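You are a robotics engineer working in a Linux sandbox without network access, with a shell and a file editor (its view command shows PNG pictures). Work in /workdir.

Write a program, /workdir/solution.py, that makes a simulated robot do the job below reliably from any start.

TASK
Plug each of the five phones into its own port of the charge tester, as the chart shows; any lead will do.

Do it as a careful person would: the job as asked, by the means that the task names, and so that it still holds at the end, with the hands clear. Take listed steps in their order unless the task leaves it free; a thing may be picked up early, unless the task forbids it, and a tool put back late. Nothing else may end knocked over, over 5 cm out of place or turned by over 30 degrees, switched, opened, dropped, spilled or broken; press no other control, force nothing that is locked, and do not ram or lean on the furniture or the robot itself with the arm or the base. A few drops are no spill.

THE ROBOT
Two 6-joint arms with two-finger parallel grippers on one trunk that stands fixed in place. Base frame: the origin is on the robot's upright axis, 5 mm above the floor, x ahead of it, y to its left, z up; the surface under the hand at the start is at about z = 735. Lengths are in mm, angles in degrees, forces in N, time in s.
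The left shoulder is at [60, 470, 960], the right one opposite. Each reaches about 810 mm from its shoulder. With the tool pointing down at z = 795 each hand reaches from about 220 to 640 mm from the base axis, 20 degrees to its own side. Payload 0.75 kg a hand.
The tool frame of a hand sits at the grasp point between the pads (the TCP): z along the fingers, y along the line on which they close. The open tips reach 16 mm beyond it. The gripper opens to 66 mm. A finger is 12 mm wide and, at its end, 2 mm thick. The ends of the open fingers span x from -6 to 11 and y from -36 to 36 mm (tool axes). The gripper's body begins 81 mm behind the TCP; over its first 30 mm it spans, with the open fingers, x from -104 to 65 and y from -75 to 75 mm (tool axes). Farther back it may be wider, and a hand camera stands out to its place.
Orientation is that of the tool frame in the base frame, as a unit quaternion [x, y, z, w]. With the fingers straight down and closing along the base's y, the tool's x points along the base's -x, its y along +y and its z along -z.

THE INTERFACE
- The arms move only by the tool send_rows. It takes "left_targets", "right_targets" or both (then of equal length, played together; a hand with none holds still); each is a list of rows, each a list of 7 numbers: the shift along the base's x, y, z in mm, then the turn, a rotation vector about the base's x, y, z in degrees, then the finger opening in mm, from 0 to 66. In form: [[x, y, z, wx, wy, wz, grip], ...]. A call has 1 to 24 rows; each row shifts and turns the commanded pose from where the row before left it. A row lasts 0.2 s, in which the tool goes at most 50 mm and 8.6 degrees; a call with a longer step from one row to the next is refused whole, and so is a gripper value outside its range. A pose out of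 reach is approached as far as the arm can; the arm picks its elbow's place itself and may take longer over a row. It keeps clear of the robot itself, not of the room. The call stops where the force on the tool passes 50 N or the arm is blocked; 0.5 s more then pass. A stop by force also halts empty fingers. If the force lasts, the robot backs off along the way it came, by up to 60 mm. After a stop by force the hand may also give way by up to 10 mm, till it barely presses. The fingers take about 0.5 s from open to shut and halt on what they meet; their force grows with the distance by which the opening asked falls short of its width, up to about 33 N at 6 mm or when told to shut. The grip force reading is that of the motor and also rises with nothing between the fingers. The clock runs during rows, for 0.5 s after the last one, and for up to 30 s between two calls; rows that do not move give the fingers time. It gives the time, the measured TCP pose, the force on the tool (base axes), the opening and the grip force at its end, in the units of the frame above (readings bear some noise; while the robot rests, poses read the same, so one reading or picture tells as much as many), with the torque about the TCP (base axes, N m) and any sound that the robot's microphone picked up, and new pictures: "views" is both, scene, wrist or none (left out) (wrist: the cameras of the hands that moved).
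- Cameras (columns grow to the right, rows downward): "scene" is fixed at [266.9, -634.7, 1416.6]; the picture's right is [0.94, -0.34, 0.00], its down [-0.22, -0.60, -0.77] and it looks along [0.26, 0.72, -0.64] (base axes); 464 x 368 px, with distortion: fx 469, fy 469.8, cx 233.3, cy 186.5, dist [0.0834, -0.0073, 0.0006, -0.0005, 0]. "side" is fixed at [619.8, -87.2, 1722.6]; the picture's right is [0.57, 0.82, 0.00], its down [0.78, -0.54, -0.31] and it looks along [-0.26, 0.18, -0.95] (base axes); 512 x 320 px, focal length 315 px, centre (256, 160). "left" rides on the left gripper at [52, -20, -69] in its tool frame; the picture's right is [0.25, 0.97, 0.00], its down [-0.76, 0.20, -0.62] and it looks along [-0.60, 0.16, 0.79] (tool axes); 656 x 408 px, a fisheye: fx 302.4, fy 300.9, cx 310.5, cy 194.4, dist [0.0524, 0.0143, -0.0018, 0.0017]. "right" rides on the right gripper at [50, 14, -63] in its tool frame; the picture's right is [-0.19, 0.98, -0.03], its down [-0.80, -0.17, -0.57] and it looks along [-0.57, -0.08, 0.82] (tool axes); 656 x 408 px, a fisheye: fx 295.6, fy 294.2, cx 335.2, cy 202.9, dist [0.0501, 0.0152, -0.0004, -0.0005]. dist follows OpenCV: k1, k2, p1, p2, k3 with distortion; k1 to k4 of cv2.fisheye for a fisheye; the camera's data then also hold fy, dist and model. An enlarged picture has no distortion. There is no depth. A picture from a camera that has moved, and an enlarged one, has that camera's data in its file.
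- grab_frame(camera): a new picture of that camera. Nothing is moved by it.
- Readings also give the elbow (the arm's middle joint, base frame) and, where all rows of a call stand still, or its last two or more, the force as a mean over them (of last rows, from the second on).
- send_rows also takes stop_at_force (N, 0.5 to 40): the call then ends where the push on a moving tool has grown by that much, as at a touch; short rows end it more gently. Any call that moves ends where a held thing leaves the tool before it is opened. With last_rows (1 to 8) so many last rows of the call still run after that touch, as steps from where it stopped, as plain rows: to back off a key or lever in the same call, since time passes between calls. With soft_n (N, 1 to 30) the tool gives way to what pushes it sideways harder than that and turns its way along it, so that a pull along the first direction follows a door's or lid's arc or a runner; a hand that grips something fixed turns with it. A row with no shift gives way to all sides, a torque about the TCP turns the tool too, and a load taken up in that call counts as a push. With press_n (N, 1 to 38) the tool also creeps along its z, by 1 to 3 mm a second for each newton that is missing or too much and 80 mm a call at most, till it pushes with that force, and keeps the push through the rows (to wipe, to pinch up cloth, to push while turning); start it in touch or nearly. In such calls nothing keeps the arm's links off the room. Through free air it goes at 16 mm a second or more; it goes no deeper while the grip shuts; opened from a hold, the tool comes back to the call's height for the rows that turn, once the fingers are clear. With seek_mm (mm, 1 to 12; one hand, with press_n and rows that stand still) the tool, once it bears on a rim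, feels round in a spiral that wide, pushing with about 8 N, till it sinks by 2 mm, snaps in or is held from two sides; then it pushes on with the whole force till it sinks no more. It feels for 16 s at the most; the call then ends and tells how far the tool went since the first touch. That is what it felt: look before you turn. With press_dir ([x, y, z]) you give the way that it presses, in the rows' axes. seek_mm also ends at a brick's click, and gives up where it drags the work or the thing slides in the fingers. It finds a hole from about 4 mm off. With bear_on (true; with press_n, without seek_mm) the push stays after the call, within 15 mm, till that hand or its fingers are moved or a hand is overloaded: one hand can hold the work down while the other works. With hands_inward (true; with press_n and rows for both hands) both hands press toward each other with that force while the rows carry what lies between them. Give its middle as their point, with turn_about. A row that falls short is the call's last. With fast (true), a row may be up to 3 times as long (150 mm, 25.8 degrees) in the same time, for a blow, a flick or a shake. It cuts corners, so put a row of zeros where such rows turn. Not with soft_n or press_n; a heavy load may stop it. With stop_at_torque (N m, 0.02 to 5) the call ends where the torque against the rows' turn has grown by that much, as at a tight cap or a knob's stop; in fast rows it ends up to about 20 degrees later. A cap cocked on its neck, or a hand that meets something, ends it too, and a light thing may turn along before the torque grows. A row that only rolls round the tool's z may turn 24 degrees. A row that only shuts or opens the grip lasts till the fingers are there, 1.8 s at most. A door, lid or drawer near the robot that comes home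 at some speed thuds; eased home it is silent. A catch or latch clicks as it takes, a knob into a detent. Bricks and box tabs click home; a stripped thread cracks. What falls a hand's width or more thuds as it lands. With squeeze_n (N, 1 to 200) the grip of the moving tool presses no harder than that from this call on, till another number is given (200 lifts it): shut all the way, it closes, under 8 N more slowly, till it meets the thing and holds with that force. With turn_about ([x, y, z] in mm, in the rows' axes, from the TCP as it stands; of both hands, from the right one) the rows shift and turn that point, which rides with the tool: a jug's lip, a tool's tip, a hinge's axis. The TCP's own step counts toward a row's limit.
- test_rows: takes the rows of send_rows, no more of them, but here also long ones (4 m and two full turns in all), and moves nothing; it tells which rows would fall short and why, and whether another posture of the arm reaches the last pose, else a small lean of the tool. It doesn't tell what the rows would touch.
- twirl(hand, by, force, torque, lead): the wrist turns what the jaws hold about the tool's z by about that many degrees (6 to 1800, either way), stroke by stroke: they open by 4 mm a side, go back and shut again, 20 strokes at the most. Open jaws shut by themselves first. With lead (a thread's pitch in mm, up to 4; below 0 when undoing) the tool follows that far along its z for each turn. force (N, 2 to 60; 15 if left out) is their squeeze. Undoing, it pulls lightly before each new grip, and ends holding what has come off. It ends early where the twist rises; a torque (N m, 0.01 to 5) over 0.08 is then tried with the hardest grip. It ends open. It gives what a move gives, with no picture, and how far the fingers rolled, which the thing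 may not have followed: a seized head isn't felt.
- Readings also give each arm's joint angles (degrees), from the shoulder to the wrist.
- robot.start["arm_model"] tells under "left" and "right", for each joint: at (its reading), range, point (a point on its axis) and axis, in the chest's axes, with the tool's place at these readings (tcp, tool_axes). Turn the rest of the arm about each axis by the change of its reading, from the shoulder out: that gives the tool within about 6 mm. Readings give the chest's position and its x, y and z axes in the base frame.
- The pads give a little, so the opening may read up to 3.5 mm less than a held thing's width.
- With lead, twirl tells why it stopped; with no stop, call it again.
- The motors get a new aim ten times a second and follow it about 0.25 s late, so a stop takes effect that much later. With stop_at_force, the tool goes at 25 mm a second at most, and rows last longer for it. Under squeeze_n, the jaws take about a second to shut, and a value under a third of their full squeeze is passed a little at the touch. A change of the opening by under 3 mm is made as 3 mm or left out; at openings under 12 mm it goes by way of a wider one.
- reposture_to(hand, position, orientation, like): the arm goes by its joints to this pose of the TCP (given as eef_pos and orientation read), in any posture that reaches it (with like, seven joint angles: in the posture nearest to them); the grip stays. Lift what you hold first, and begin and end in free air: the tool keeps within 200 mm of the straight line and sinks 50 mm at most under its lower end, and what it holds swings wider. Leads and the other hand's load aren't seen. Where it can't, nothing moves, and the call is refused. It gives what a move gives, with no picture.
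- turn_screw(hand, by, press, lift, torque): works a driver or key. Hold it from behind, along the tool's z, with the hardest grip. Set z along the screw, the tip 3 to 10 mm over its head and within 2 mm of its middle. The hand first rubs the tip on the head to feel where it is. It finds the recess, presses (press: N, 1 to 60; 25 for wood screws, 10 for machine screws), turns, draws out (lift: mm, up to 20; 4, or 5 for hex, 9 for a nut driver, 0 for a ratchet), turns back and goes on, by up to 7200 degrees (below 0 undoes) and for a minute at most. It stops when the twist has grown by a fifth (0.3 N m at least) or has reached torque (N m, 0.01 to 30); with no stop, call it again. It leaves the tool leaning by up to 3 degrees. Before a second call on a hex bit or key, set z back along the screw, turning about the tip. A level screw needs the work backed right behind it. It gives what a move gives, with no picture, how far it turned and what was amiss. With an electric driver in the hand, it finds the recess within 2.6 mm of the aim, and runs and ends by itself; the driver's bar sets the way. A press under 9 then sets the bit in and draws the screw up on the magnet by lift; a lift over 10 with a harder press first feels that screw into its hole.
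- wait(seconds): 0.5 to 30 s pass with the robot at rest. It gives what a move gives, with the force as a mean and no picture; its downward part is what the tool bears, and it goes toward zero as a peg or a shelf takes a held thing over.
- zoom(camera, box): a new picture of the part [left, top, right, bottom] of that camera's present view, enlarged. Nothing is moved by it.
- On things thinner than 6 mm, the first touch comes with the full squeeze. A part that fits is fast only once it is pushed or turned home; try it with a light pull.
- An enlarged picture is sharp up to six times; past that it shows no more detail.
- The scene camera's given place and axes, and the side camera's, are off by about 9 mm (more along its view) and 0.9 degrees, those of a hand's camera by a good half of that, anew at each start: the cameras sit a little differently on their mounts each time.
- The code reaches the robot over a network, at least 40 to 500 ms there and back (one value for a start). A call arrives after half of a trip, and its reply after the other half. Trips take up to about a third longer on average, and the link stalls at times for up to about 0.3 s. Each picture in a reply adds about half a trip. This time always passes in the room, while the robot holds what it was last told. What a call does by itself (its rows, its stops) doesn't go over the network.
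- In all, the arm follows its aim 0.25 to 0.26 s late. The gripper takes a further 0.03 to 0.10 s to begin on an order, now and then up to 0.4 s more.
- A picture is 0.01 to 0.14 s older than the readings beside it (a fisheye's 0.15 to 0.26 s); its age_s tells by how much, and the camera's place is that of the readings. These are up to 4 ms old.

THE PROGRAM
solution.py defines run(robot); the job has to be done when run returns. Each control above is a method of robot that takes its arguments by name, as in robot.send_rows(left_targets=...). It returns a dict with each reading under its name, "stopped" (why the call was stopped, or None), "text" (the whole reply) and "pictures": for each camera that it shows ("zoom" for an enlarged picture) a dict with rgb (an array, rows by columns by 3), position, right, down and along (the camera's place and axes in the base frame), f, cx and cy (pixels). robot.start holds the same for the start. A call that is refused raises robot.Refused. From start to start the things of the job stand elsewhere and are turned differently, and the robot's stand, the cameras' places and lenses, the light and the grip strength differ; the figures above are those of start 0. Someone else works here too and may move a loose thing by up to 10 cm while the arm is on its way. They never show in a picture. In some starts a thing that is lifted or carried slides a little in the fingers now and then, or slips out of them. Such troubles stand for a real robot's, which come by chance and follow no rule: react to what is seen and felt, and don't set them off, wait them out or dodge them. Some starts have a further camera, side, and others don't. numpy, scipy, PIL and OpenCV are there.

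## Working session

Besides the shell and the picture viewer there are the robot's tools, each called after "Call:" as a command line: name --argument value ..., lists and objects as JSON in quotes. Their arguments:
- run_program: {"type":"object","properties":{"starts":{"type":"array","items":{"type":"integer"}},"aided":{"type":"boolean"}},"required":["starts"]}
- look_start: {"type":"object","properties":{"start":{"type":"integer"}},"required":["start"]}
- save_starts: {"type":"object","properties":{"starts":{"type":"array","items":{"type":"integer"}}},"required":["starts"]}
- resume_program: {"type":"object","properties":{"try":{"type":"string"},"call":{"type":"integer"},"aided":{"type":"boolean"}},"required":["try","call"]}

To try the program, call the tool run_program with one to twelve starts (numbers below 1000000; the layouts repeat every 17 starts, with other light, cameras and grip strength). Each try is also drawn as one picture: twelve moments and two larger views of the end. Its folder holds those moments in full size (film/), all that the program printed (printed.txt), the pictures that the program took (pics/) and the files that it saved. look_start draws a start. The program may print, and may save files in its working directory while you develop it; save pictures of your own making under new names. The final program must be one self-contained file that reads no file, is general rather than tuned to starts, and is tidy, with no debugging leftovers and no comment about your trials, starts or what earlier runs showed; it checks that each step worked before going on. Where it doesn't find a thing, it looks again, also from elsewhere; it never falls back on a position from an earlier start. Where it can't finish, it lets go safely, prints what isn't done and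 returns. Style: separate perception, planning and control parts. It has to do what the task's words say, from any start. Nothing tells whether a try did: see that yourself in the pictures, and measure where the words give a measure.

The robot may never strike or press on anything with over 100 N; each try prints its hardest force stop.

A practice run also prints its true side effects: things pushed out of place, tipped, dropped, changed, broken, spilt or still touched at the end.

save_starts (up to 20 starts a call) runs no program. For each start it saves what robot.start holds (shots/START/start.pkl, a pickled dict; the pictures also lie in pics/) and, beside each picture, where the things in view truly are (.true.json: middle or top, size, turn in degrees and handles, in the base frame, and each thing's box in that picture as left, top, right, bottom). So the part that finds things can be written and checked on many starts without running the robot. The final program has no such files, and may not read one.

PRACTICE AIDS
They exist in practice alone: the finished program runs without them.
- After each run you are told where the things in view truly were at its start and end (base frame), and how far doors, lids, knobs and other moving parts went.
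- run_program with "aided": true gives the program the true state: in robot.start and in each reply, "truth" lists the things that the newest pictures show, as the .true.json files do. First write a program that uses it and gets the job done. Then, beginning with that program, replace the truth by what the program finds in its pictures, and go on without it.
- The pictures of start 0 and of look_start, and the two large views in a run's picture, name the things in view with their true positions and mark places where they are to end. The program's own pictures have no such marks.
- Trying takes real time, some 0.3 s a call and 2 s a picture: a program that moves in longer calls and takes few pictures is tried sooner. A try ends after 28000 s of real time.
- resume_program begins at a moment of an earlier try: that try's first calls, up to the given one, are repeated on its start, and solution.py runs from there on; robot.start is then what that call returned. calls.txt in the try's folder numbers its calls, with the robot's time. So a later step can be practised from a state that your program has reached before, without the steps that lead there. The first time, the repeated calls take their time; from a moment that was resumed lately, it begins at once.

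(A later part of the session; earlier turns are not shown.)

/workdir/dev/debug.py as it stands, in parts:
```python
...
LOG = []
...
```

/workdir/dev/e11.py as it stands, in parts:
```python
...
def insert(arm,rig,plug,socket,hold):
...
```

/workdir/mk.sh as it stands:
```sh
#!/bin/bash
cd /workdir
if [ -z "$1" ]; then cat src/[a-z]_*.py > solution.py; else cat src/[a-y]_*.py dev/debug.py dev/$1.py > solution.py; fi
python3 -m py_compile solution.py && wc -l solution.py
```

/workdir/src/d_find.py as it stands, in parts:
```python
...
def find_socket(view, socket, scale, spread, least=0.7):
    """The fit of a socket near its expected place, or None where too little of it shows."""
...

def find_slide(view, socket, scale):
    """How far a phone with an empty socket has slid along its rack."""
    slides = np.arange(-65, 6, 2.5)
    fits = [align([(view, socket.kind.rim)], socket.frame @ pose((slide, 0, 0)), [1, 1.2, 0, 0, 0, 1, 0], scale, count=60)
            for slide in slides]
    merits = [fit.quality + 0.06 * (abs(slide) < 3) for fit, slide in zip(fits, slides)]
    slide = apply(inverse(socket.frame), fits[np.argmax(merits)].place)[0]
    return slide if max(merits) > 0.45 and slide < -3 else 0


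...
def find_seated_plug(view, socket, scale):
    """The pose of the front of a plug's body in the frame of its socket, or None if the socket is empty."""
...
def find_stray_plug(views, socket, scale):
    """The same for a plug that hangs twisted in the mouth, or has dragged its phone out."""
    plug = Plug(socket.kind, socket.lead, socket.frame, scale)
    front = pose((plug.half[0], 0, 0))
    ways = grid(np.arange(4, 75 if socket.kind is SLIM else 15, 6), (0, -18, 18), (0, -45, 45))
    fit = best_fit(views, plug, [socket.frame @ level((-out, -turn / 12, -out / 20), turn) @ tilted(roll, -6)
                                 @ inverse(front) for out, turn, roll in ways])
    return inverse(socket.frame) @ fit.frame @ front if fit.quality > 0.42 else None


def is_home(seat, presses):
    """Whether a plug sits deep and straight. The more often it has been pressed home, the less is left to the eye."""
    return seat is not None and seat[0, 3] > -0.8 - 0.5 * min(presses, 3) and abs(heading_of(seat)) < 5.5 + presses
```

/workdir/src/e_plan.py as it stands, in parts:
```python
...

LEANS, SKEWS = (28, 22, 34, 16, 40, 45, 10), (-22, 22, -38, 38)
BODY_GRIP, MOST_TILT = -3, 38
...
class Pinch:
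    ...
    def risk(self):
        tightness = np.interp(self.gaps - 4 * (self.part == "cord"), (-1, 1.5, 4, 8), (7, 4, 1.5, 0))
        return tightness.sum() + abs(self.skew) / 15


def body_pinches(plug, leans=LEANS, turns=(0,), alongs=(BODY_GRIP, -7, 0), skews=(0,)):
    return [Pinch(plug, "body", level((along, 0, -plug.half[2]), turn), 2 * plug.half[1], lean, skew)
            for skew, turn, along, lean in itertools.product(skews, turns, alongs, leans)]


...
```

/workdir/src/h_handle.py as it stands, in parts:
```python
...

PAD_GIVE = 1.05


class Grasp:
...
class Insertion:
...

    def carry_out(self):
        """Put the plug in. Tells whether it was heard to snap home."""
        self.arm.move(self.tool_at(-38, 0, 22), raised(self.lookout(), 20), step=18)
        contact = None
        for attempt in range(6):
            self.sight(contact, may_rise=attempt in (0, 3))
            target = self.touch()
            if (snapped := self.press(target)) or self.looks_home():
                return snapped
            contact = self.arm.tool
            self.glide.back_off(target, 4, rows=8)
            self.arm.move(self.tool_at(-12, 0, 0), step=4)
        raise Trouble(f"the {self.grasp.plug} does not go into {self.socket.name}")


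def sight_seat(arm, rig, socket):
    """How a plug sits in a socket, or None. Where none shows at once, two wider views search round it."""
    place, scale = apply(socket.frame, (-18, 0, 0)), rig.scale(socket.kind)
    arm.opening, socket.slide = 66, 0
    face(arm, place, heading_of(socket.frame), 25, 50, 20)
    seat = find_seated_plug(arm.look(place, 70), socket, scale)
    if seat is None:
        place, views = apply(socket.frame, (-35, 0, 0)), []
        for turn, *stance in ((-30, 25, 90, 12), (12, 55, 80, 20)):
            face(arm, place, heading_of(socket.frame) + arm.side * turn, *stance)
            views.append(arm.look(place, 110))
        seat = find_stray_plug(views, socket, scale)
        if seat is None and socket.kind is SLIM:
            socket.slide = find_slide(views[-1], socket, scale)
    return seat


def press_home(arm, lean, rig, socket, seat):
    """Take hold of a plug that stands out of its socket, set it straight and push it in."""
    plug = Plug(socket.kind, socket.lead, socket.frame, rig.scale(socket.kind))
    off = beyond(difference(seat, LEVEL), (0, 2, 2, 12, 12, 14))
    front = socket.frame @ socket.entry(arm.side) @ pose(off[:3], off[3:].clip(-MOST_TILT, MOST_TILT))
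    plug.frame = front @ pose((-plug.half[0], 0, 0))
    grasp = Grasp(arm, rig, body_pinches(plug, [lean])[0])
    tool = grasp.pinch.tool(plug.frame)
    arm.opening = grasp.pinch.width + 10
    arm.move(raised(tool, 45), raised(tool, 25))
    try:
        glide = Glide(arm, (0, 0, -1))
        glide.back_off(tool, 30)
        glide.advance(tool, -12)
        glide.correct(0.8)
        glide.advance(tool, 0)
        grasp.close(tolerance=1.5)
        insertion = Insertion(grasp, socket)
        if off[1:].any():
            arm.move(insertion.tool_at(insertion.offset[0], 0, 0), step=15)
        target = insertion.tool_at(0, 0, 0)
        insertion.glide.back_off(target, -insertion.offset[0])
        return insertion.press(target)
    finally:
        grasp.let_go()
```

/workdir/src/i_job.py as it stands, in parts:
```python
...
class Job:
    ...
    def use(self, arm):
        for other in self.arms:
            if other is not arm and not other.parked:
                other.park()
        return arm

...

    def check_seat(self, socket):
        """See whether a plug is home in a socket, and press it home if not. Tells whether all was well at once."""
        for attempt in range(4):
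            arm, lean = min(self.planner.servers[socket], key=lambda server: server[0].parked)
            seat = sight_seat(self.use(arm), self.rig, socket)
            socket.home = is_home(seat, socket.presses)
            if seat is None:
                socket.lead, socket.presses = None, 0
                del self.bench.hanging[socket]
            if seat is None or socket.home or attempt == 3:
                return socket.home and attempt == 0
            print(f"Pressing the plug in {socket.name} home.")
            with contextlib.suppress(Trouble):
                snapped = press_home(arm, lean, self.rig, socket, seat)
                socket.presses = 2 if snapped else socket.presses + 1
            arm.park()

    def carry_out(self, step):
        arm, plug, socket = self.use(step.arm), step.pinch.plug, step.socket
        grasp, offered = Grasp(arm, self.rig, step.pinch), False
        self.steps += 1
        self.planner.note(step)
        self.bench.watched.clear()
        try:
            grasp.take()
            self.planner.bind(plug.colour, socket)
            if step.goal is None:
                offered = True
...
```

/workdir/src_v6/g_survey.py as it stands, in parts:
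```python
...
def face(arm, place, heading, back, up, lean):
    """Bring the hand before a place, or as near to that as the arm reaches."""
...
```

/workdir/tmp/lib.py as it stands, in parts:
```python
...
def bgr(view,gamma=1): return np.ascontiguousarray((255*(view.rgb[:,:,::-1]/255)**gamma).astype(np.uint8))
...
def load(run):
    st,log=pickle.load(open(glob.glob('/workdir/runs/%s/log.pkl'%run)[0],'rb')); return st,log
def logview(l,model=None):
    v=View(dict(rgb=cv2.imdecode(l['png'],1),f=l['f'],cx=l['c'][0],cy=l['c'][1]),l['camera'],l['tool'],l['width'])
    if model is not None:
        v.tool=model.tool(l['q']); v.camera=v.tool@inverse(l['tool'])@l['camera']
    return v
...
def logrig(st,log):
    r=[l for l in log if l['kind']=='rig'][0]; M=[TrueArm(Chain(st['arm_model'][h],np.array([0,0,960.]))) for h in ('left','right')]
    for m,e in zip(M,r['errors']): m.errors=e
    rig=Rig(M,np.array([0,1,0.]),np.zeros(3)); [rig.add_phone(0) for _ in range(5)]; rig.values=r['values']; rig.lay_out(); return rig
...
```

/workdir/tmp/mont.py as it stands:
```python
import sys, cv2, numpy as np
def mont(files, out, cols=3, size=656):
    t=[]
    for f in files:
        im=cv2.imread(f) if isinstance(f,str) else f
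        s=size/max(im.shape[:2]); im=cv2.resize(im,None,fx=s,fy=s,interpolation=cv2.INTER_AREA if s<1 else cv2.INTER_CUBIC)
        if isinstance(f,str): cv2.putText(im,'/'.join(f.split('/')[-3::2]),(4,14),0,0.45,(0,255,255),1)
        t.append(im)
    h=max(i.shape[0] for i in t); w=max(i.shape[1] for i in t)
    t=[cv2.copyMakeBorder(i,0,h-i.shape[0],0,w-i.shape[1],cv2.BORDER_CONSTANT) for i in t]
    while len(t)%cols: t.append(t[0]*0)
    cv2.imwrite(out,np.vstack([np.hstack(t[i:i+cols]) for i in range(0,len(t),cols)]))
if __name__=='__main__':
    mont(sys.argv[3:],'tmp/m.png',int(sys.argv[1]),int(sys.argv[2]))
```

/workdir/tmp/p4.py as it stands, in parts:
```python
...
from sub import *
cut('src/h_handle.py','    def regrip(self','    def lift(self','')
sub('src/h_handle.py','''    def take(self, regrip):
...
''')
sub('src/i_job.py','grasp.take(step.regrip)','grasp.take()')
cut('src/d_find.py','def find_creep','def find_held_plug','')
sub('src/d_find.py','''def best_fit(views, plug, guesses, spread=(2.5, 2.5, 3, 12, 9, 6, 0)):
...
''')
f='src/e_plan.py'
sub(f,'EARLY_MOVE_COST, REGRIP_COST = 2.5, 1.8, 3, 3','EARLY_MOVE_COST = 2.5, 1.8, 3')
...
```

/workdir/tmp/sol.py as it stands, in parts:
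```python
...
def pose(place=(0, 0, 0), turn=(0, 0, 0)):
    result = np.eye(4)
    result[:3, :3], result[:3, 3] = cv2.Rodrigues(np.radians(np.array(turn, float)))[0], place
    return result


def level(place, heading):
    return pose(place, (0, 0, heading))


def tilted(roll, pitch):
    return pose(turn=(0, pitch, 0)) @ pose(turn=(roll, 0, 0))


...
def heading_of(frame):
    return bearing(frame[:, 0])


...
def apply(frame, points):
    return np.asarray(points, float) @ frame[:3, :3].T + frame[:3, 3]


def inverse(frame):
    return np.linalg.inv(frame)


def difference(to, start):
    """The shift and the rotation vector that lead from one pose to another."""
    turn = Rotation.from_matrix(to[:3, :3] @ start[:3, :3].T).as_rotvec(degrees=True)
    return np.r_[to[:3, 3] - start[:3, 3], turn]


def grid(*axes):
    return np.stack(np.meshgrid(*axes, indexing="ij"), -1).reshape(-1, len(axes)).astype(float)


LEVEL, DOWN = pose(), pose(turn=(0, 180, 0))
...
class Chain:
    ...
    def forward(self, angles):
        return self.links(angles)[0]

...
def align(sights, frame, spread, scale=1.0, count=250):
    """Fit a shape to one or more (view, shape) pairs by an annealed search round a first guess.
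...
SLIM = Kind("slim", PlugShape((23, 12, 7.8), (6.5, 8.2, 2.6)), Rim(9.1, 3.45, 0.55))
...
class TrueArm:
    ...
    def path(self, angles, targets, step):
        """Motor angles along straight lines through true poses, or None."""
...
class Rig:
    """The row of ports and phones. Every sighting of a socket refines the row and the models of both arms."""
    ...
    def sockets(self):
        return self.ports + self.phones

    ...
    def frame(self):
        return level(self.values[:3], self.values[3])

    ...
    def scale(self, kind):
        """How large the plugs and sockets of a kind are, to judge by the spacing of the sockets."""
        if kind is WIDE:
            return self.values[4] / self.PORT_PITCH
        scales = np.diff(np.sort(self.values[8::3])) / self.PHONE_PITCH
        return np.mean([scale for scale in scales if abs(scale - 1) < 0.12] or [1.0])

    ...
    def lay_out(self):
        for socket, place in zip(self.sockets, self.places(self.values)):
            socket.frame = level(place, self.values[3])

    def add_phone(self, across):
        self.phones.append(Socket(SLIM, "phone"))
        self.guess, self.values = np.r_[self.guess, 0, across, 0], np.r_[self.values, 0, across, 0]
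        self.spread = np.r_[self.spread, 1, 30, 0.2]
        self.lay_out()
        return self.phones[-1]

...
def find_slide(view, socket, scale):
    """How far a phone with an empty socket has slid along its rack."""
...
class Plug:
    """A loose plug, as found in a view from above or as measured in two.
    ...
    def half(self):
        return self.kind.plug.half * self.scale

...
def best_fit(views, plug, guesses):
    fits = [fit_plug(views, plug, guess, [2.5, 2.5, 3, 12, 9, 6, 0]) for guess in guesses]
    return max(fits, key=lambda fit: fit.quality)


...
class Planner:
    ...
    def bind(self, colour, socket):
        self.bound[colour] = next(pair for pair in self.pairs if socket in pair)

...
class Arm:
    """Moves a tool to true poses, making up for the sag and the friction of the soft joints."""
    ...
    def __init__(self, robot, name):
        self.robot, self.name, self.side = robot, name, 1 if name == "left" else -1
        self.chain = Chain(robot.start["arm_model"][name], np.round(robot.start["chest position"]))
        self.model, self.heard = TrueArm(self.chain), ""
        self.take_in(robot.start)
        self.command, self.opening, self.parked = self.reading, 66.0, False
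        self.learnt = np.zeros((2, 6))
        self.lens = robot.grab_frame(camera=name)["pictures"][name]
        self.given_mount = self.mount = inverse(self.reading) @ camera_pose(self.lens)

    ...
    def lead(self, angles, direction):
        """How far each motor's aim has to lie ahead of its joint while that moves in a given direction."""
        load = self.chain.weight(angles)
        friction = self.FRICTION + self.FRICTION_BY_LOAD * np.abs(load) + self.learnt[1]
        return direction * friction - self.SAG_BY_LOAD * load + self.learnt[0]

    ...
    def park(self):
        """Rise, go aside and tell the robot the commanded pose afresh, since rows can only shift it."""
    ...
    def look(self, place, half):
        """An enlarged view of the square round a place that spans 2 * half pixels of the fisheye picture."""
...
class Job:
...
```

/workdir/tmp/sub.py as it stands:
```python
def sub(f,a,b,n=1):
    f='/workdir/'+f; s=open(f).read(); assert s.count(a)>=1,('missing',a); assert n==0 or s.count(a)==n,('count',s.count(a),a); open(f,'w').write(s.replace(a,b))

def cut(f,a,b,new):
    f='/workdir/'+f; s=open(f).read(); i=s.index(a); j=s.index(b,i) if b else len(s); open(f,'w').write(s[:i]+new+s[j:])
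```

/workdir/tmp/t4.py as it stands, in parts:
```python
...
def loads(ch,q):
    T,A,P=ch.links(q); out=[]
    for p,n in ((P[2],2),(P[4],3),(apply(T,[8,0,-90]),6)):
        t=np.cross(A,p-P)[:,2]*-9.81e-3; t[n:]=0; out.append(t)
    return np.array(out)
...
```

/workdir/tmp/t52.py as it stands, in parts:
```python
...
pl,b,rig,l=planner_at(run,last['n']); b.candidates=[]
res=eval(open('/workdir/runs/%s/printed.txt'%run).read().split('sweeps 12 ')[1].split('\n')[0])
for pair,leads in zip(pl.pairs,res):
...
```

View /workdir/tmp/m.png

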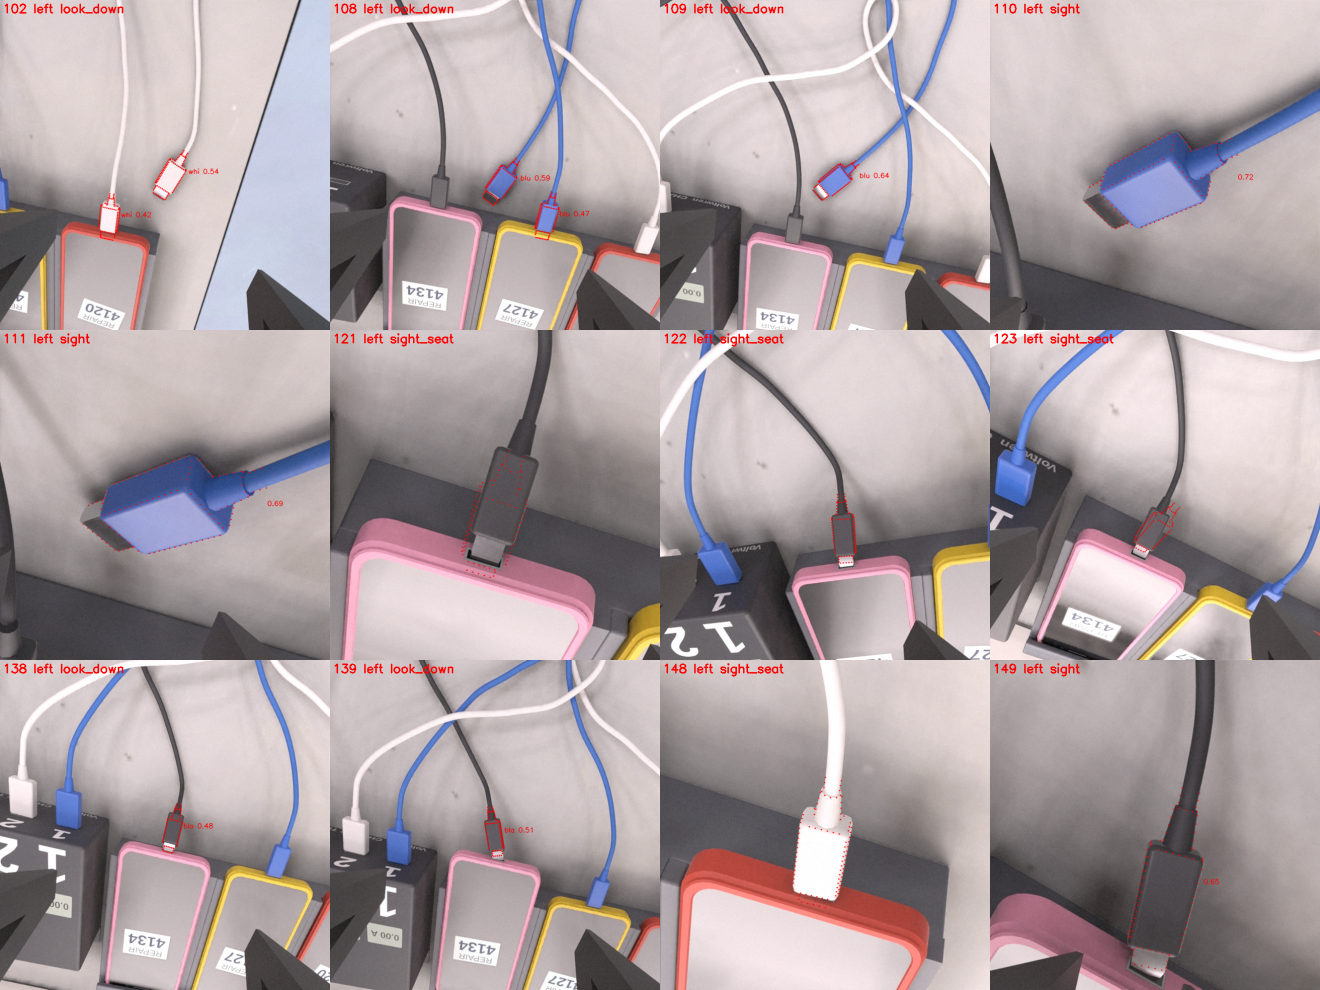

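```bash
cd /workdir/tmp && cat lib.py | cut -c1-220 | head -50 && cat > t71.py <<'EOF'
from lib import *
import glob
for f in sorted(glob.glob('/workdir/runs/02[1-5]_*/printed.txt')):
    L=[l for l in open(f) if l.startswith('   stray')]
    for l in L: print(f[14:26],l.strip()[:100])
st,log=load('025_start142')
for x in log:
    if x['kind']=='view' and x['index'] in (109,113,121,122,123):
        print(x['index'],[(t['centre'],t['yaw'],t['tilt']) for t in x['truth'] if t['name'].startswith('slim') and abs(t['centre'][1]-85)<25])
EOF
python3 t71.py
```

```text
import pickle,sys,glob,time
sys.path.insert(0,'/workdir/tmp')
from mont import mont
import types
_src=''.join(open(f).read() for f in sorted(glob.glob('/workdir/src/[a-y]_*.py')))
if open('/workdir/tmp/sol.py').read()!=_src: open('/workdir/tmp/sol.py','w').write(_src)
from sol import *
import sol
np.set_printoptions(precision=2,suppress=True,linewidth=200)
def picview(pic):
    T=np.eye(4); T[:3,:3]=np.array([pic['right'],pic['down'],pic['along']]).T; T[:3,3]=pic['position']
    return View(pic,T,None,66)
def bgr(view,gamma=1): return np.ascontiguousarray((255*(view.rgb[:,:,::-1]/255)**gamma).astype(np.uint8))
def draw(im,view,shape,frame,scale=1,col=(0,0,255),text=None):
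    px=view.trace(shape,frame,scale)[1]
    for u,v in px: cv2.circle(im,(int(round(u*8)),int(round(v*8))),6,col,-1,cv2.LINE_AA,3)
    if text: cv2.putText(im,text,(int(px[:,0].max())+2,int(px[:,1].mean())),0,.45,col,1,cv2.LINE_AA)
def load(run):
    st,log=pickle.load(open(glob.glob('/workdir/runs/%s/log.pkl'%run)[0],'rb')); return st,log
def logview(l,model=None):
    v=View(dict(rgb=cv2.imdecode(l['png'],1),f=l['f'],cx=l['c'][0],cy=l['c'][1]),l['camera'],l['tool'],l['width'])
    if model is not None:
        v.tool=model.tool(l['q']); v.camera=v.tool@inverse(l['tool'])@l['camera']
    return v
class Fake:
    def __init__(s,st,log,h):
        s.name=h; s.side=1 if h=='left' else -1; s.chain=Chain(st['arm_model'][h],np.array([0,0,960.])); s.model=TrueArm(s.chain)
        s.L=[l for l in log if l['kind']=='view' and l['h']==h]; s.i=0; s.angles=s.L[0]['q']; s.mount=inverse(s.L[0]['tool'])@s.L[0]['camera']; s.width=66
    tool=property(lambda s:s.model.tool(s.angles))
    def move(s,*a,**k): pass
    park=grip=move
    def look(s,place,half):
        l=s.L[s.i]; s.i+=1; s.angles=l['q']; s.width=l['width']; v=logview(l); v.tool=s.tool; v.camera=s.tool@s.mount; v.l=l; return v
def resid(rig): return np.array([ (lambda T,a:T[:3,:3]@a.T@a@(apply(inverse(T),s.frame[:3,3])-e))(m.tool(q),unit(a)) for m,q,s,e,a in rig.sightings])
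def logrig(st,log):
    r=[l for l in log if l['kind']=='rig'][0]; M=[TrueArm(Chain(st['arm_model'][h],np.array([0,0,960.]))) for h in ('left','right')]
    for m,e in zip(M,r['errors']): m.errors=e
    rig=Rig(M,np.array([0,1,0.]),np.zeros(3)); [rig.add_phone(0) for _ in range(5)]; rig.values=r['values']; rig.lay_out(); return rig
def trueplugs(truth):
    out=[];col=None
    for t in truth:
        if 'charging lead' in t['name']: col=t['name'].split()[0].replace('teal','green')
        if 'plug' in t['name']: out.append((col,t['name'].split()[0],np.array(t['centre']),t['yaw']+90,t))
    return out
022_start133 stray 158 q 0.28 None
022_start133 stray 161 q 0.07 None
022_start135 stray 123 q 0.69 [-28.5   -0.39   0.4   -0.35  -1.26  17.07]
022_start135 stray 126 q 0.69 [-27.97  -1.02   0.14   2.67  -3.94  17.55]
023_start136 stray 121 q 0.07 None
023_start136 stray 154 q 0.12 None
023_start138 stray 84 q 0.12 None
023_start138 stray 113 q 0.15 None
023_start138 stray 120 q 0.17 None
023_start138 stray 158 q 0.13 None
024_start137 stray 102 q 0.38 None
024_start137 stray 131 q 0.66 [-24.42   0.34   0.08   0.23  -0.69  -0.8 ]
024_start140 stray 52 q 0.07 None
024_start140 stray 117 q 0.28 None
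024_start140 stray 126 q 0.11 None
025_start141 stray 53 q 0.11 None
025_start141 stray 92 q 0.14 None
025_start141 stray 117 q 0.12 None
025_start142 stray 50 q 0.11 None
025_start142 stray 122 q 0.35 None
025_start142 stray 184 q 0.13 None
025_start142 stray 200 q 0.13 None
025_start142 stray 216 q 0.16 None
025_start142 stray 232 q 0.13 None
025_start142 stray 248 q 0.15 None
025_start142 stray 264 q 0.14 None
025_start142 stray 280 q 0.17 None
025_start142 stray 287 q 0.18 None
025_start142 stray 302 q 0.13 None
025_start142 stray 319 q 0.14 None
025_start142 stray 335 q 0.16 None
025_start142 stray 352 q 0.14 None
025_start142 stray 370 q 0.14 None
025_start142 stray 377 q 0.14 None
109 [([498.0, 87.0, 776.0], -85.0, 91)]
113 [([497.0, 87.0, 764.0], -87.0, 129)]
121 [([497.0, 87.0, 764.0], -87.0, 129)]
122 [([497.0, 87.0, 764.0], -87.0, 129)]
123 [([497.0, 87.0, 764.0], -87.0, 129)]
```

```bash
cd /workdir/tmp && cat mont.py | head -20 | cut -c1-200; cat > t72.py <<'EOF'
from lib import *
ims=[]
for run,i in (('022_start133',158),('024_start137',102),('024_start140',117),('025_start142',216)):
    st,log=load(run); V={x['index']:x for x in log if x['kind']=='view'}
    for k in (i-1,i,i+1): ims.append(cv2.resize(bgr(logview(V[k])),(300,300)))
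cv2.imwrite('m.png',np.vstack([np.hstack(ims[:6]),np.hstack(ims[6:])])[:,:])
im=cv2.imread('m.png'); cv2.imwrite('m.png',cv2.resize(im,None,fx=.8,fy=.8))
EOF
python3 t72.py; grep -n "def tilted" -A4 ../src/a_geometry.py; grep -n "class PlugShape" -A32 ../src/b_vision.py; grep -n "^WIDE\|^SLIM" ../src/*.py
```

```text
import sys, cv2, numpy as np
def mont(files, out, cols=3, size=656):
    t=[]
    for f in files:
        im=cv2.imread(f) if isinstance(f,str) else f
        s=size/max(im.shape[:2]); im=cv2.resize(im,None,fx=s,fy=s,interpolation=cv2.INTER_AREA if s<1 else cv2.INTER_CUBIC)
        if isinstance(f,str): cv2.putText(im,'/'.join(f.split('/')[-3::2]),(4,14),0,0.45,(0,255,255),1)
        t.append(im)
    h=max(i.shape[0] for i in t); w=max(i.shape[1] for i in t)
    t=[cv2.copyMakeBorder(i,0,h-i.shape[0],0,w-i.shape[1],cv2.BORDER_CONSTANT) for i in t]
    while len(t)%cols: t.append(t[0]*0)
    cv2.imwrite(out,np.vstack([np.hstack(t[i:i+cols]) for i in range(0,len(t),cols)]))
if __name__=='__main__':
    mont(sys.argv[3:],'tmp/m.png',int(sys.argv[1]),int(sys.argv[2]))
54:def tilted(roll, pitch):
55-    return pose(turn=(0, pitch, 0)) @ pose(turn=(roll, 0, 0))
56-
57-
58-def raised(frame, height):
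191:class PlugShape:
192-    """A rounded body about the origin, with a tapered metal nose ahead of it and a sleeve and the cord behind."""
193-    ROUNDING, TAPER, SLEEVE, COLLAR, NECK, CORD = 1.65, 1.55, 8.0, 3.2, 2.4, 1.8
194-
195-    def __init__(self, body, nose):
196-        self.half, self.nose = np.array(body) / 2, np.array(nose) * (1, 0.5, 0.5)
197-        self.reach = self.half[0] + self.nose[0]
198-        self.core = Solid(grid((1, -1), (1, -1), (1, -1)) * (self.half - 0.5))
199-        ring = np.array([[0, np.cos(a), np.sin(a)] for a in np.arange(6) * np.pi / 3])
200-        self.sleeve = Solid(np.vstack([ring * 3.4 - (self.half[0], 0, 0), ring * 2.2 - (self.half[0] + 14, 0, 0)]))
201-        self.parts = [Solid(grid((1, -1), (1, -1), (1, -1)) * self.half),
202-                      Solid(grid((0, self.reach), (1, -1), (1, -1)) * (1, *self.nose[1:])),
203-                      Solid(np.vstack([ring * 3.6 - (self.half[0], 0, 0), ring * 2.6 - (self.half[0] + 22, 0, 0)]))]
204-
205-    def height(self, tilt):
206-        """How high the middle is above the table that the plug rests on."""
207-        return max(np.abs(tilt[2, :3]) @ corner for corner in (self.half, (self.reach, *self.nose[1:])))
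208-
209-    def body_lines(self, eye):
210-        lines, axes = [], np.eye(3)
211-        for i, j, k in ((0, 1, 2), (1, 2, 0), (2, 0, 1)):
212-            for one, other in itertools.product((axes[j], -axes[j]), (axes[k], -axes[k])):
213-                middle = (one + other) * (self.half - self.ROUNDING)
214-                a, b = (eye - middle) @ one, (eye - middle) @ other
215-                if max(a, b) > 0:
216-                    crease = min(a, b) > 0
217-                    bulge = one + other if crease else one * abs(b) + other * abs(a)
218-                    middle = middle + self.ROUNDING * bulge / np.sqrt(bulge @ bulge)
219-                    span = axes[i] * (self.half[i] - self.ROUNDING)
220-                    lines.append((middle - span, middle + span, 0.3 if crease else 1))
221-        return lines
222-
223-    def nose_lines(self, eye):
../src/b_vision.py:267:WIDE = Kind("wide", PlugShape((24.3, 16, 9.2), (9, 12.1, 4.5)), Rim(13.25, 5.7, 0.65))
../src/b_vision.py:268:SLIM = Kind("slim", PlugShape((23, 12, 7.8), (6.5, 8.2, 2.6)), Rim(9.1, 3.45, 0.55))
```

View /workdir/tmp/m.png

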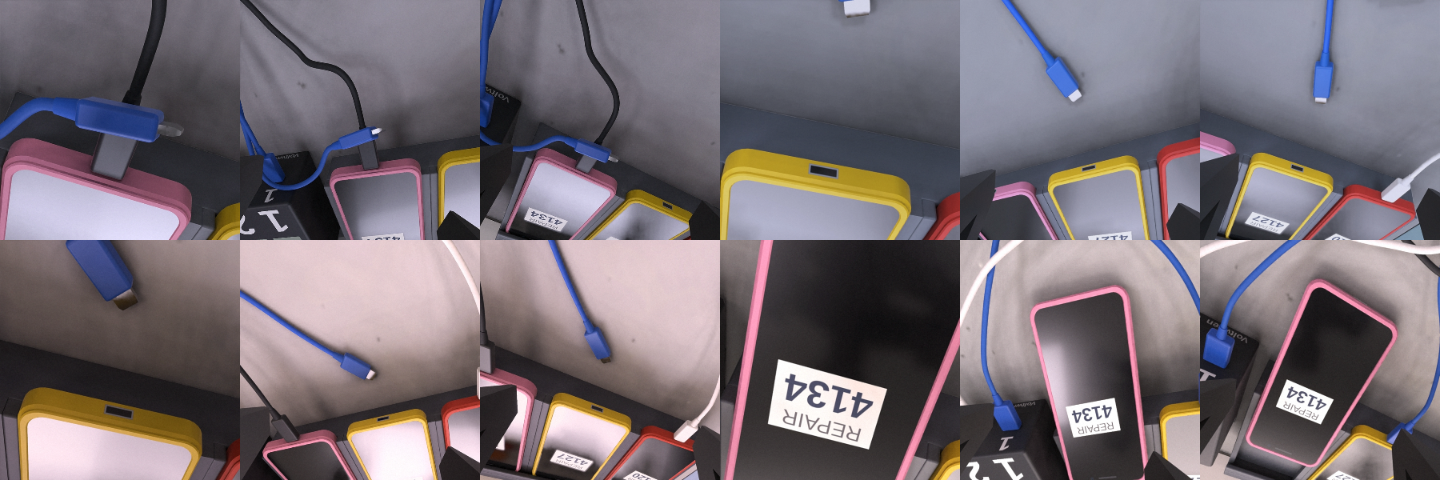

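```bash
cd /workdir/tmp && cat > t73.py <<'EOF'
from lib import *
import re
for f in sorted(glob.glob('/workdir/runs/02[2-5]_*/printed.txt')):
    run=f.split('/')[3]; idx=[int(l.split()[1]) for l in open(f) if l.startswith('   stray')][:4]
    if not idx: continue
    st,log=load(run); V={x['index']:x for x in log if x['kind']=='view'}; rig=logrig(st,log)
    for i in idx:
        F=[x for x in log if x['kind']=='fit' and x['what']=='stray' and x['view']==i][0]
        s=min(rig.sockets,key=lambda s:np.linalg.norm(s.frame-F['socket'])); s.lead=F['col']; sc=rig.scale(s.kind)
        v=[logview(V[k]) for k in (i-1,i,i+1)]
        q=[align([(w,s.kind.rim)],s.frame,[0,2,2,.7,0,0,.02],sc,count=400).quality for w in v]
        plug=Plug(s.kind,s.lead,s.frame,sc); front=pose((plug.half[0],0,0))
        fit=best_fit(v[1:],plug,[s.frame@level((0,0,0),turn)@tilted(roll,pitch)@pose((-4,0,0))@inverse(front) for turn,roll,pitch in grid((0,-18,18),(0,-45,45),(-24,-42,18))])
        print(run[9:],i,s.kind.name,'rim',np.array(q),'slide %.0f'%find_slide(v[-1],s,sc),'pitched %.2f'%fit.quality,difference(inverse(s.frame)@fit.frame@front,LEVEL).round(),flush=True)
EOF
python3 t73.py; cd ../runs; for f in 02[0-5]_*/printed.txt; do grep -A1 "mouth .* False" $f | grep -B1 "touch aim" | grep -c False | sed "s/^/${f:0:12} /"; done | grep -v " 0$" | tr '\n' ';'
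```

```text
133 158 slim rim [0.4  0.31 0.29] slide 0 pitched 0.28 [-0.  0. -0. -5. 29. -8.]
133 161 slim rim [0.76 0.65 0.65] slide 0 pitched 0.13 [-2.  0.  1.  4. 28. 10.]
135 123 slim rim [0.03 0.06 0.04] slide 0 pitched 0.19 [-9.  2. -3. 21. 46. 21.]
135 126 slim rim [0.02 0.05 0.04] slide 0 pitched 0.21 [-12.   4. -13.  46.  -3.  22.]
136 121 slim rim [0.77 0.65 0.67] slide 0 pitched 0.12 [ 1.  0.  4.  5. 21. 11.]
136 154 wide rim [0.75 0.57 0.59] slide 0 pitched 0.18 [-4.  0.  2. -4. 27. -3.]
138 84 wide rim [0.75 0.55 0.58] slide 0 pitched 0.19 [-4.  0.  1.  9. 33. 10.]
138 113 wide rim [0.75 0.55 0.56] slide 0 pitched 0.19 [-1. -1. -1.  7. 22.  9.]
138 120 wide rim [0.75 0.56 0.57] slide 0 pitched 0.19 [-2. -1. -1.  6. 33.  9.]
138 158 wide rim [0.74 0.55 0.56] slide 0 pitched 0.16 [-4. -1.  1.  9. 33. 17.]
137 102 slim rim [0.77 0.64 0.65] slide 0 pitched 0.15 [-2.  0.  1.  1. 31. 13.]
137 131 slim rim [0.01 0.03 0.02] slide 0 pitched 0.26 [-15.  -2.  -9.  -5.  34.  -7.]
140 52 slim rim [0.73 0.57 0.59] slide 0 pitched 0.12 [-2.  0. -0.  0. 31.  4.]
140 117 slim rim [0.73 0.59 0.62] slide 0 pitched 0.12 [ 2. -0.  2.  4. 19.  4.]
140 126 wide rim [0.74 0.56 0.58] slide 0 pitched 0.19 [-2.  0. -2.  1. 33.  3.]
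141 53 wide rim [0.75 0.57 0.59] slide 0 pitched 0.18 [-2. -0. -1. -2. 32. -5.]
141 92 wide rim [0.7  0.51 0.57] slide 0 pitched 0.18 [-2. -0.  0.  3. 34.  4.]
141 117 wide rim [0.74 0.56 0.58] slide 0 pitched 0.18 [-4.  1.  1.  7. 33. 13.]
142 50 wide rim [0.73 0.56 0.58] slide 0 pitched 0.17 [-3. -1.  1. -5. 35. -9.]
142 122 slim rim [0.42 0.39 0.4 ] slide 0 pitched 0.51 [ -3.   1.  -5.  -2. -40.  -2.]
142 184 slim rim [0.2  0.15 0.28] slide 0 pitched 0.14 [-2. -1.  1. 31. 46.  8.]
142 200 slim rim [0.19 0.18 0.29] slide 0 pitched 0.20 [-2. -6. -2.  3. 41. 17.]
021_start115 1;023_start136 12;023_start138 5;025_start142 77;sed: -e expression #1, char 18: unknown option to 's'
sed: -e expression #1, char 18: unknown option to 's'
sed: -e expression #1, char 18: unknown option to 's'
sed: -e expression #1, char 18: unknown option to 's'
sed: -e expression #1, char 18: unknown option to 's'
sed: -e expression #1, char 18: unknown option to 's'
sed: -e expression #1, char 18: unknown option to 's'
sed: -e expression #1, char 18: unknown option to 's'
sed: -e expression #1, char 18: unknown option to 's'
sed: -e expression #1, char 18: unknown option to 's'
sed: -e expression #1, char 18: unknown option to 's'
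```

```bash
cd /workdir && cat > tmp/p5.py <<'EOF'
import sys; sys.path.insert(0,'/workdir/tmp')
from sub import *
sub('src/e_plan.py','(-22, 22, -38, 38)','(-15, 15, -26, 26)')
sub('src/e_plan.py','abs(self.skew) / 15','abs(self.skew) / 10')
cut('src/d_find.py','    ways = grid(np.arange(4, 75','    return inverse(socket.frame) @ fit.frame @ front if fit.quality > 0.42','''    slides = np.arange(0, 70 if socket.kind is SLIM else 10, 6)
    ways = [*grid(slides, (-6,)), *grid((0,), (-24, -42, 18))]
    guesses = [socket.frame @ level((-slide, 0, -slide / 20), turn) @ tilted(roll, pitch) @ pose((-4, 0, 0))
               for (slide, pitch), turn, roll in itertools.product(ways, (0, -18, 18), (0, -45, 45))]
    fit = best_fit(views, plug, guesses @ inverse(front))
''')
cut('src/h_handle.py','def sight_seat','def press_home','''def sight_seat(arm, rig, socket):
    """How a plug sits in a socket, or None if the mouth is empty. A hidden plug counts as not quite home."""
    place, scale = apply(socket.frame, (-18, 0, 0)), rig.scale(socket.kind)
    arm.opening, socket.slide = 66, 0
    face(arm, place, heading_of(socket.frame), 25, 50, 20)
    view = arm.look(place, 70)
    seat = find_seated_plug(view, socket, scale)
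    if seat is not None or is_empty(view, socket, scale):
        return seat
    place, views = apply(socket.frame, (-35, 0, 0)), []
    for turn, *stance in ((-30, 25, 90, 12), (12, 55, 80, 20)):
        face(arm, place, heading_of(socket.frame) + arm.side * turn, *stance)
        views.append(arm.look(place, 110))
    seat = find_stray_plug(views, socket, scale)
    if seat is None and socket.kind is SLIM:
        socket.slide = find_slide(views[-1], socket, scale)
    return pose((-2, 0, 0)) if seat is None and not socket.slide else seat


''')
sub('src/d_find.py','def find_slide(','''def is_empty(view, socket, scale):
    fit = find_socket(view, socket, scale, 2.5)
    return fit is not None and fit.quality > 0.55


def find_slide(''')
sub('src/h_handle.py','body_pinches(plug, [lean])[0]','body_pinches(plug, [min(lean, 52 + off[4])])[0]')
cut('src/i_job.py','    def check_seat','    def carry_out','''    def check_seat(self, socket):
        """See whether a plug is home in a socket, and press it home if not. Tells whether all was well at once."""
        for attempt in range(4):
            arm, lean = min(self.planner.servers[socket], key=lambda server: server[0].parked)
            seat = sight_seat(self.use(arm), self.rig, socket)
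            socket.home = is_home(seat, socket.presses)
            if seat is not None and (socket.home or attempt == 3):
                return socket.home and attempt == 0
            if seat is None or not self.press(arm, lean, socket, seat):
                break
        socket.lead, socket.presses = None, 0
        del self.bench.hanging[socket]
        return False

    def press(self, arm, lean, socket, seat):
        """Press a plug home. Tells whether the fingers found one."""
        print(f"Pressing the plug in {socket.name} home.")
        try:
            socket.presses = 2 if press_home(arm, lean, self.rig, socket, seat) else socket.presses + 1
        except Trouble as trouble:
            print(f"Looking anew, since {trouble}.")
            return not (isinstance(trouble, NotThere) and seat is HIDDEN_SEAT)
        finally:
            arm.park()
        return True

''')
sub('src/h_handle.py','return pose((-2, 0, 0)) if seat','return HIDDEN_SEAT if seat')
sub('src/h_handle.py','PAD_GIVE = 1.05\n','PAD_GIVE = 1.05\nHIDDEN_SEAT = pose((-2, 0, 0))\n')
EOF
python3 tmp/p5.py; ls dev; grep -l "resume\|VALUES" dev/* tmp/*.py tmp/*.sh 2>/dev/null; cat src/g_survey.py | head -60; python3 - <<'EOF'
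import pickle
st,log=pickle.load(open('/workdir/runs/025_start142/log.pkl','rb'))
print([(x['index'],x['call']) for x in log if x['kind']=='view' and x['index'] in (113,114,120,121)])
st,log=pickle.load(open('/workdir/runs/022_start133/log.pkl','rb'))
print([(x['index'],x['call']) for x in log if x['kind']=='view' and x['index'] in (156,157)])
EOF
```

```text
base.py
ctl.py
debug.py
e10.py
e11.py
e12.py
e13.py
e14.py
e15.py
e2.py
e3.py
e4.py
e5.py
e6.py
e7.py
e8.py
e9.py
kin.py
# ======================================================================================================================
# Control: looking round
# ======================================================================================================================

def calibrate_camera(arm):
    """Find the camera's true place on the hand from how it sees the fingers."""
    for x, y in ((300, 120), (260, 200), (340, 60), (240, 100)):
        arm.move(hand_pose((x, arm.side * y, TABLE_GUESS + 120), 0, 0))
        views = []
        for opening in (26, 60):
            arm.grip(opening)
            views.append(arm.look(apply(arm.tool, (2, 0, 10)), 80 + opening))
        fit = find_fingers(views)
        if fit.quality > 0.4:
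            arm.mount, arm.opening = inverse(fit.frame) @ arm.mount, 66
            return
    raise Trouble(f"the {arm.name} camera does not make out its fingers")


def face(arm, place, heading, back, up, lean):
    """Bring the hand before a place, or as near to that as the arm reaches."""
    outward = np.degrees(np.arctan2(*(place - arm.chain.points[0])[1::-1]))
    for farther, part, less in ((0, 0, 0), (0, 0, 15), (0, 0.25, 0), (30, 0.3, 0), (60, 0.5, 0), (100, 0.65, 0),
                                (150, 0.8, 0), (200, 0.85, 0), (260, 0.9, 0)):
        turned = heading + part * (outward - heading)
        stance = apply(level(place, turned), (-back - farther, 0, min(up + 0.4 * farther + 50 * part, 170)))
        target = hand_pose(stance, turned, lean - less)
        if arm.model.reaches(target):
            return arm.move(target)
    raise Trouble(f"the {arm.name} arm gets no view of {np.round(place)}")


def seek_tester(arms):
    """A first guess of the rig, from wherever one of the hands sees its ports."""
    for (x, y, heading), arm in itertools.product(((370, 70, 0), (390, 210, 10), (440, 80, -15), (310, 60, 0)), arms):
        arm.move(hand_pose((x, arm.side * y, TABLE_GUESS + 195), arm.side * heading, 38))
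        ahead = level(arm.tool[:3, 3] * (1, 1, 0), arm.side * heading)
        ports = find_ports([arm.look(apply(ahead, (170, across, TABLE_GUESS + 40)), 110) for across in (-150, 0, 150)])
        arm.park()
        if ports:
            return Rig([each.model for each in arms], ports[0][1], ports[-1][1])
    raise Trouble("the tester's ports are nowhere to be seen")


def sight_ports(arm, rig):
    """Show an arm that is not yet calibrated all five ports, so that it cannot take one for another."""
    for stance in ((130, 140, 30), (170, 150, 38), (110, 100, 33)):
        face(arm, rig.frame[:3, 3], heading_of(rig.frame), *stance)
        ports = find_ports([arm.look(rig.frame[:3, 3], 120)])
        if ports:
            for socket, (view, place) in zip(rig.ports, ports):
                rig.note(arm, view, socket, place)
            return rig.adjust()
    raise Trouble(f"the {arm.name} camera does not find the tester's ports")


def sight_sockets(arm, rig, place, spread):
    view = arm.look(place, 100)
    for socket in rig.sockets:
        fit = find_socket(view, socket, rig.scale(socket.kind), spread)
[(113, 526), (114, 531), (120, 543), (121, 548)]
[(156, 670), (157, 675)]
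```

```bash
cd /workdir && cut -c1-200 dev/e15.py | head -30; grep -n "def press" -A14 src/i_job.py
```

```text
def body(robot):
    arms=[Arm(robot,'left'),Arm(robot,'right')]
    for a in arms: a.park()
    a=arms[0]; import re; shown=0
    for z in (737,800,900):
      for lean,h in ((0,0),(0,-60),(28,0),(28,-60),(28,60),(45,0),(45,-50),(12,180)):
        out=[]
        for y in (-50,50,150,250,350,450):
            T=hand_pose((400 if y>0 else 340,y,z),h,lean); x0=400 if y>0 else 340
            rows=[list(difference(T,a.command))+[20]]+[[-10,0,0,0,0,0,20]]*22
            r=robot.robot.test_rows(left_targets=[[float(v) for v in row] for row in rows])
            if shown<3 and y in (50,350): print({k:v for k,v in r.items() if k!='truth'}); shown+=1
            LOG.append(dict(kind='test',z=z,lean=lean,h=h,y=y,x0=x0,text=r['text']))
79:    def press(self, arm, lean, socket, seat):
80-        """Press a plug home. Tells whether the fingers found one."""
81-        print(f"Pressing the plug in {socket.name} home.")
82-        try:
83-            socket.presses = 2 if press_home(arm, lean, self.rig, socket, seat) else socket.presses + 1
84-        except Trouble as trouble:
85-            print(f"Looking anew, since {trouble}.")
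86-            return not (isinstance(trouble, NotThere) and seat is HIDDEN_SEAT)
87-        finally:
88-            arm.park()
89-        return True
90-
91-    def carry_out(self, step):
92-        arm, plug, socket = self.use(step.arm), step.pinch.plug, step.socket
93-        grasp, offered = Grasp(arm, self.rig, step.pinch), False
```

```bash
cd /workdir && cat > tmp/mkresume.py <<'EOF'
# usage: mkresume.py RUN STEP 'code'  -> dev/e16.py (job state as logged before STEP)
import sys,pickle,base64,re
run,n,code=sys.argv[1],int(sys.argv[2]),sys.argv[3]
st,log=pickle.load(open('/workdir/runs/%s/log.pkl'%run,'rb'))
r=[l for l in log if l['kind']=='rig'][0]; l=[l for l in log if l['kind']=='step' and l['n']==n][0]
chart=eval(re.search(r'chart (\[.*?\])',open('/workdir/runs/%s/printed.txt'%run).read())[1])
D=dict(st={k:st[k] for k in ('arm_model','chest position','left_joint angles','right_joint angles')},r=r,leads=l['leads'],hanging=l['hanging'],chart=chart)
open('/workdir/dev/e16.py','w').write('''import base64
D=pickle.loads(base64.b64decode(%r))
def body(robot):
    global survey, sight_chart, match_colours
    now=robot.wait(seconds=0.5); robot.start={**D['st'],**now}
    arms=[Arm(robot,'left'),Arm(robot,'right')]; robot.start={**now,**D['st']}
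    for a,e,m in zip(arms,D['r']['errors'],D['r']['mounts']):
        a.model.errors=e; a.mount=m; a.command=a.chain.forward(a.angles+a.lead(a.angles,0))
    for a in arms: a.park()
    rig=Rig([a.model for a in arms],np.array([0,1,0.]),np.zeros(3)); [rig.add_phone(0) for _ in range(5)]; rig.values=D['r']['values']; rig.lay_out()
    ys=np.array([apply(inverse(rig.frame),p.frame[:3,3])[1] for p in rig.phones])
    survey=lambda arms:(rig,collections.defaultdict(int)); sight_chart=lambda *a:0; match_colours=lambda *a:[np.abs(ys-y).argmin() for y in D['chart']]
    job=Job(arms); LOG.append(D['r']); print('chart',D['chart'])
    def mark(s,c):
        s.lead=c; s.presses=2; job.planner.bind(c,s); job.bench.hanging[s]=D['hanging'].get(rig.sockets.index(s),apply(s.frame,grid(np.arange(-31,-200,-7),(0,),(0,))))
    for s,c in zip(rig.sockets,D['leads']):
        if c: mark(s,c)
    %s
    for a in arms: a.park()
    print('RESULT empty',[s.name for s in rig.sockets if not s.home],'steps',job.steps,'sweeps',job.sweeps)
'''%(base64.b64encode(pickle.dumps(D)),code))
EOF
python3 tmp/mkresume.py 025_start142 16 'job.check_seat(job.pairs[3][1])' && ./mk.sh e16 && sed -n '540,546p' runs/025_start142/calls.txt | cut -c1-120
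```

```text
2341 solution.py
540 1173.0 s send_rows
541 1173.2 s zoom
542 1175.2 s send_rows
543 1175.5 s zoom
544 1177.1 s send_rows
545 1181.1 s send_rows
546 1182.1 s reposture_to
```

Call:
resume_program --try "025_start142" --call 543 --aided true

```text
start 142: the program ran to its end; ended at 1306 s after 61 calls; force stops 0; side effects: none; picture: runs/026_start142/film.png
truly, at the start (base frame, mm): white charging lead middle [353.0, 204.0, 737.0]; wide lead plug middle [450.0, 290.0, 740.0], turned -114.0 degrees; slim lead plug middle [497.0, 140.0, 739.0], turned -83.0 degrees; blue charging lead middle [351.0, 98.0, 738.0]; wide lead plug middle [486.0, 116.0, 740.0], turned -79.0 degrees; slim lead plug middle [459.0, 65.0, 739.0], turned -133.0 degrees; black charging lead middle [289.0, 65.0, 738.0]; wide lead plug middle [423.0, 15.0, 740.0], turned -111.0 degrees; slim lead plug middle [358.0, -36.0, 739.0], turned -115.0 degrees; teal charging lead middle [372.0, -104.0, 738.0]; wide lead plug middle [488.0, -21.0, 740.0], turned -59.0 degrees; slim lead plug middle [465.0, -121.0, 739.0], turned -135.0 degrees; purple charging lead middle [370.0, -323.0, 737.0]; wide lead plug middle [472.0, -238.0, 740.0], turned -47.0 degrees; slim lead plug middle [506.0, -361.0, 739.0], turned -111.0 degrees; cased phone middle [603.0, -177.0, 776.0], turned -86.0 degrees
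truly, at the end (base frame, mm): white charging lead middle [405.0, 109.0, 759.0]; wide lead plug middle [505.0, -17.0, 777.0], turned -87.0 degrees; slim lead plug middle [485.0, 251.0, 776.0], turned -80.0 degrees; blue charging lead middle [386.0, 88.0, 752.0]; wide lead plug middle [503.0, 14.0, 777.0], turned -86.0 degrees; slim lead plug middle [492.0, 169.0, 776.0], turned -85.0 degrees; black charging lead middle [394.0, -5.0, 753.0]; wide lead plug middle [510.0, -81.0, 777.0], turned -86.0 degrees; slim lead plug middle [496.0, 86.0, 774.0], turned -85.0 degrees; teal charging lead middle [407.0, -203.0, 754.0]; wide lead plug middle [512.0, -113.0, 777.0], turned -85.0 degrees; slim lead plug middle [519.0, -184.0, 776.0], turned -86.0 degrees; purple charging lead middle [400.0, -168.0, 754.0]; wide lead plug middle [508.0, -50.0, 777.0], turned -84.0 degrees; slim lead plug middle [524.0, -267.0, 776.0], turned -87.0 degrees; rear shell middle [484.0, 529.0, 738.0], turned -85.0 degrees
```

```bash
cd /workdir && cut -c1-220 runs/026_start142/printed.txt | head -30; python3 - <<'EOF'
import pickle
st,log=pickle.load(open('/workdir/runs/026_start142/log.pkl','rb'))
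for x in log:
    if x['kind']=='view': print(x['index'],[(t['centre'],t['yaw'],t['tilt']) for t in x['truth'] if t['name'].startswith('slim') and abs(t['centre'][1]-85)<25])
EOF
```

```text
chart [218, 301, -217, 136, -134]
   seat 0 the phone for port 4 None False
   stray 1 q 0.50 [ -3.13   0.36  -4.24  -0.21 -39.07  -2.  ]
Pressing the plug in the phone for port 4 home.
   width 11.1 excess 0.03
   [call 20] ['heard: pop']
   press False 3N(3.5 -0.1 -0.5) 8N(4.7 -0.4 -0.4) 13N(5.2 -0.5 -0.7) 18N(7.7 -0.3 -0.5) 18N(11.8 -0.2 -0.2) (12.1 -0.6 0.3)
   seat 3 the phone for port 4 [-3.63 -0.04 -0.05  0.23 -5.26  1.27] False
Pressing the plug in the phone for port 4 home.
   width 11.1 excess 0.03
   press False 3N(3.6 -0.5 -0.3) 8N(3.8 -0.5 -0.4) 13N(3.9 -0.4 -0.5) 18N(5.2 -0.5 -0.9) 18N(5.3 -0.4 -0.9) 23N(5.7 -0.7 -1.1) 28N(6.9 -0.7 -0.8) 28N(7.1 -0.6 -0.8) (6.6 -0.9 -0.3)
   seat 4 the phone for port 4 [-1.73 -0.2   0.48  0.49 -6.68  1.39] True
RESULT empty ['port 1', 'port 2', 'port 3', 'port 4', 'port 5', 'the phone for port 5', 'the phone for port 3', 'the phone for port 1', 'the phone for port 2'] steps 0 sweeps 0
calls 61 real 115 cpu 10 sim 1305
                                                                                                                                                                                                                            
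0 [([497.0, 87.0, 764.0], -87.0, 129)]
1 [([497.0, 87.0, 764.0], -87.0, 129)]
2 [([497.0, 87.0, 764.0], -87.0, 129)]
3 [([495.0, 86.0, 774.0], -85.0, 97)]
4 [([496.0, 86.0, 774.0], -85.0, 96)]
```

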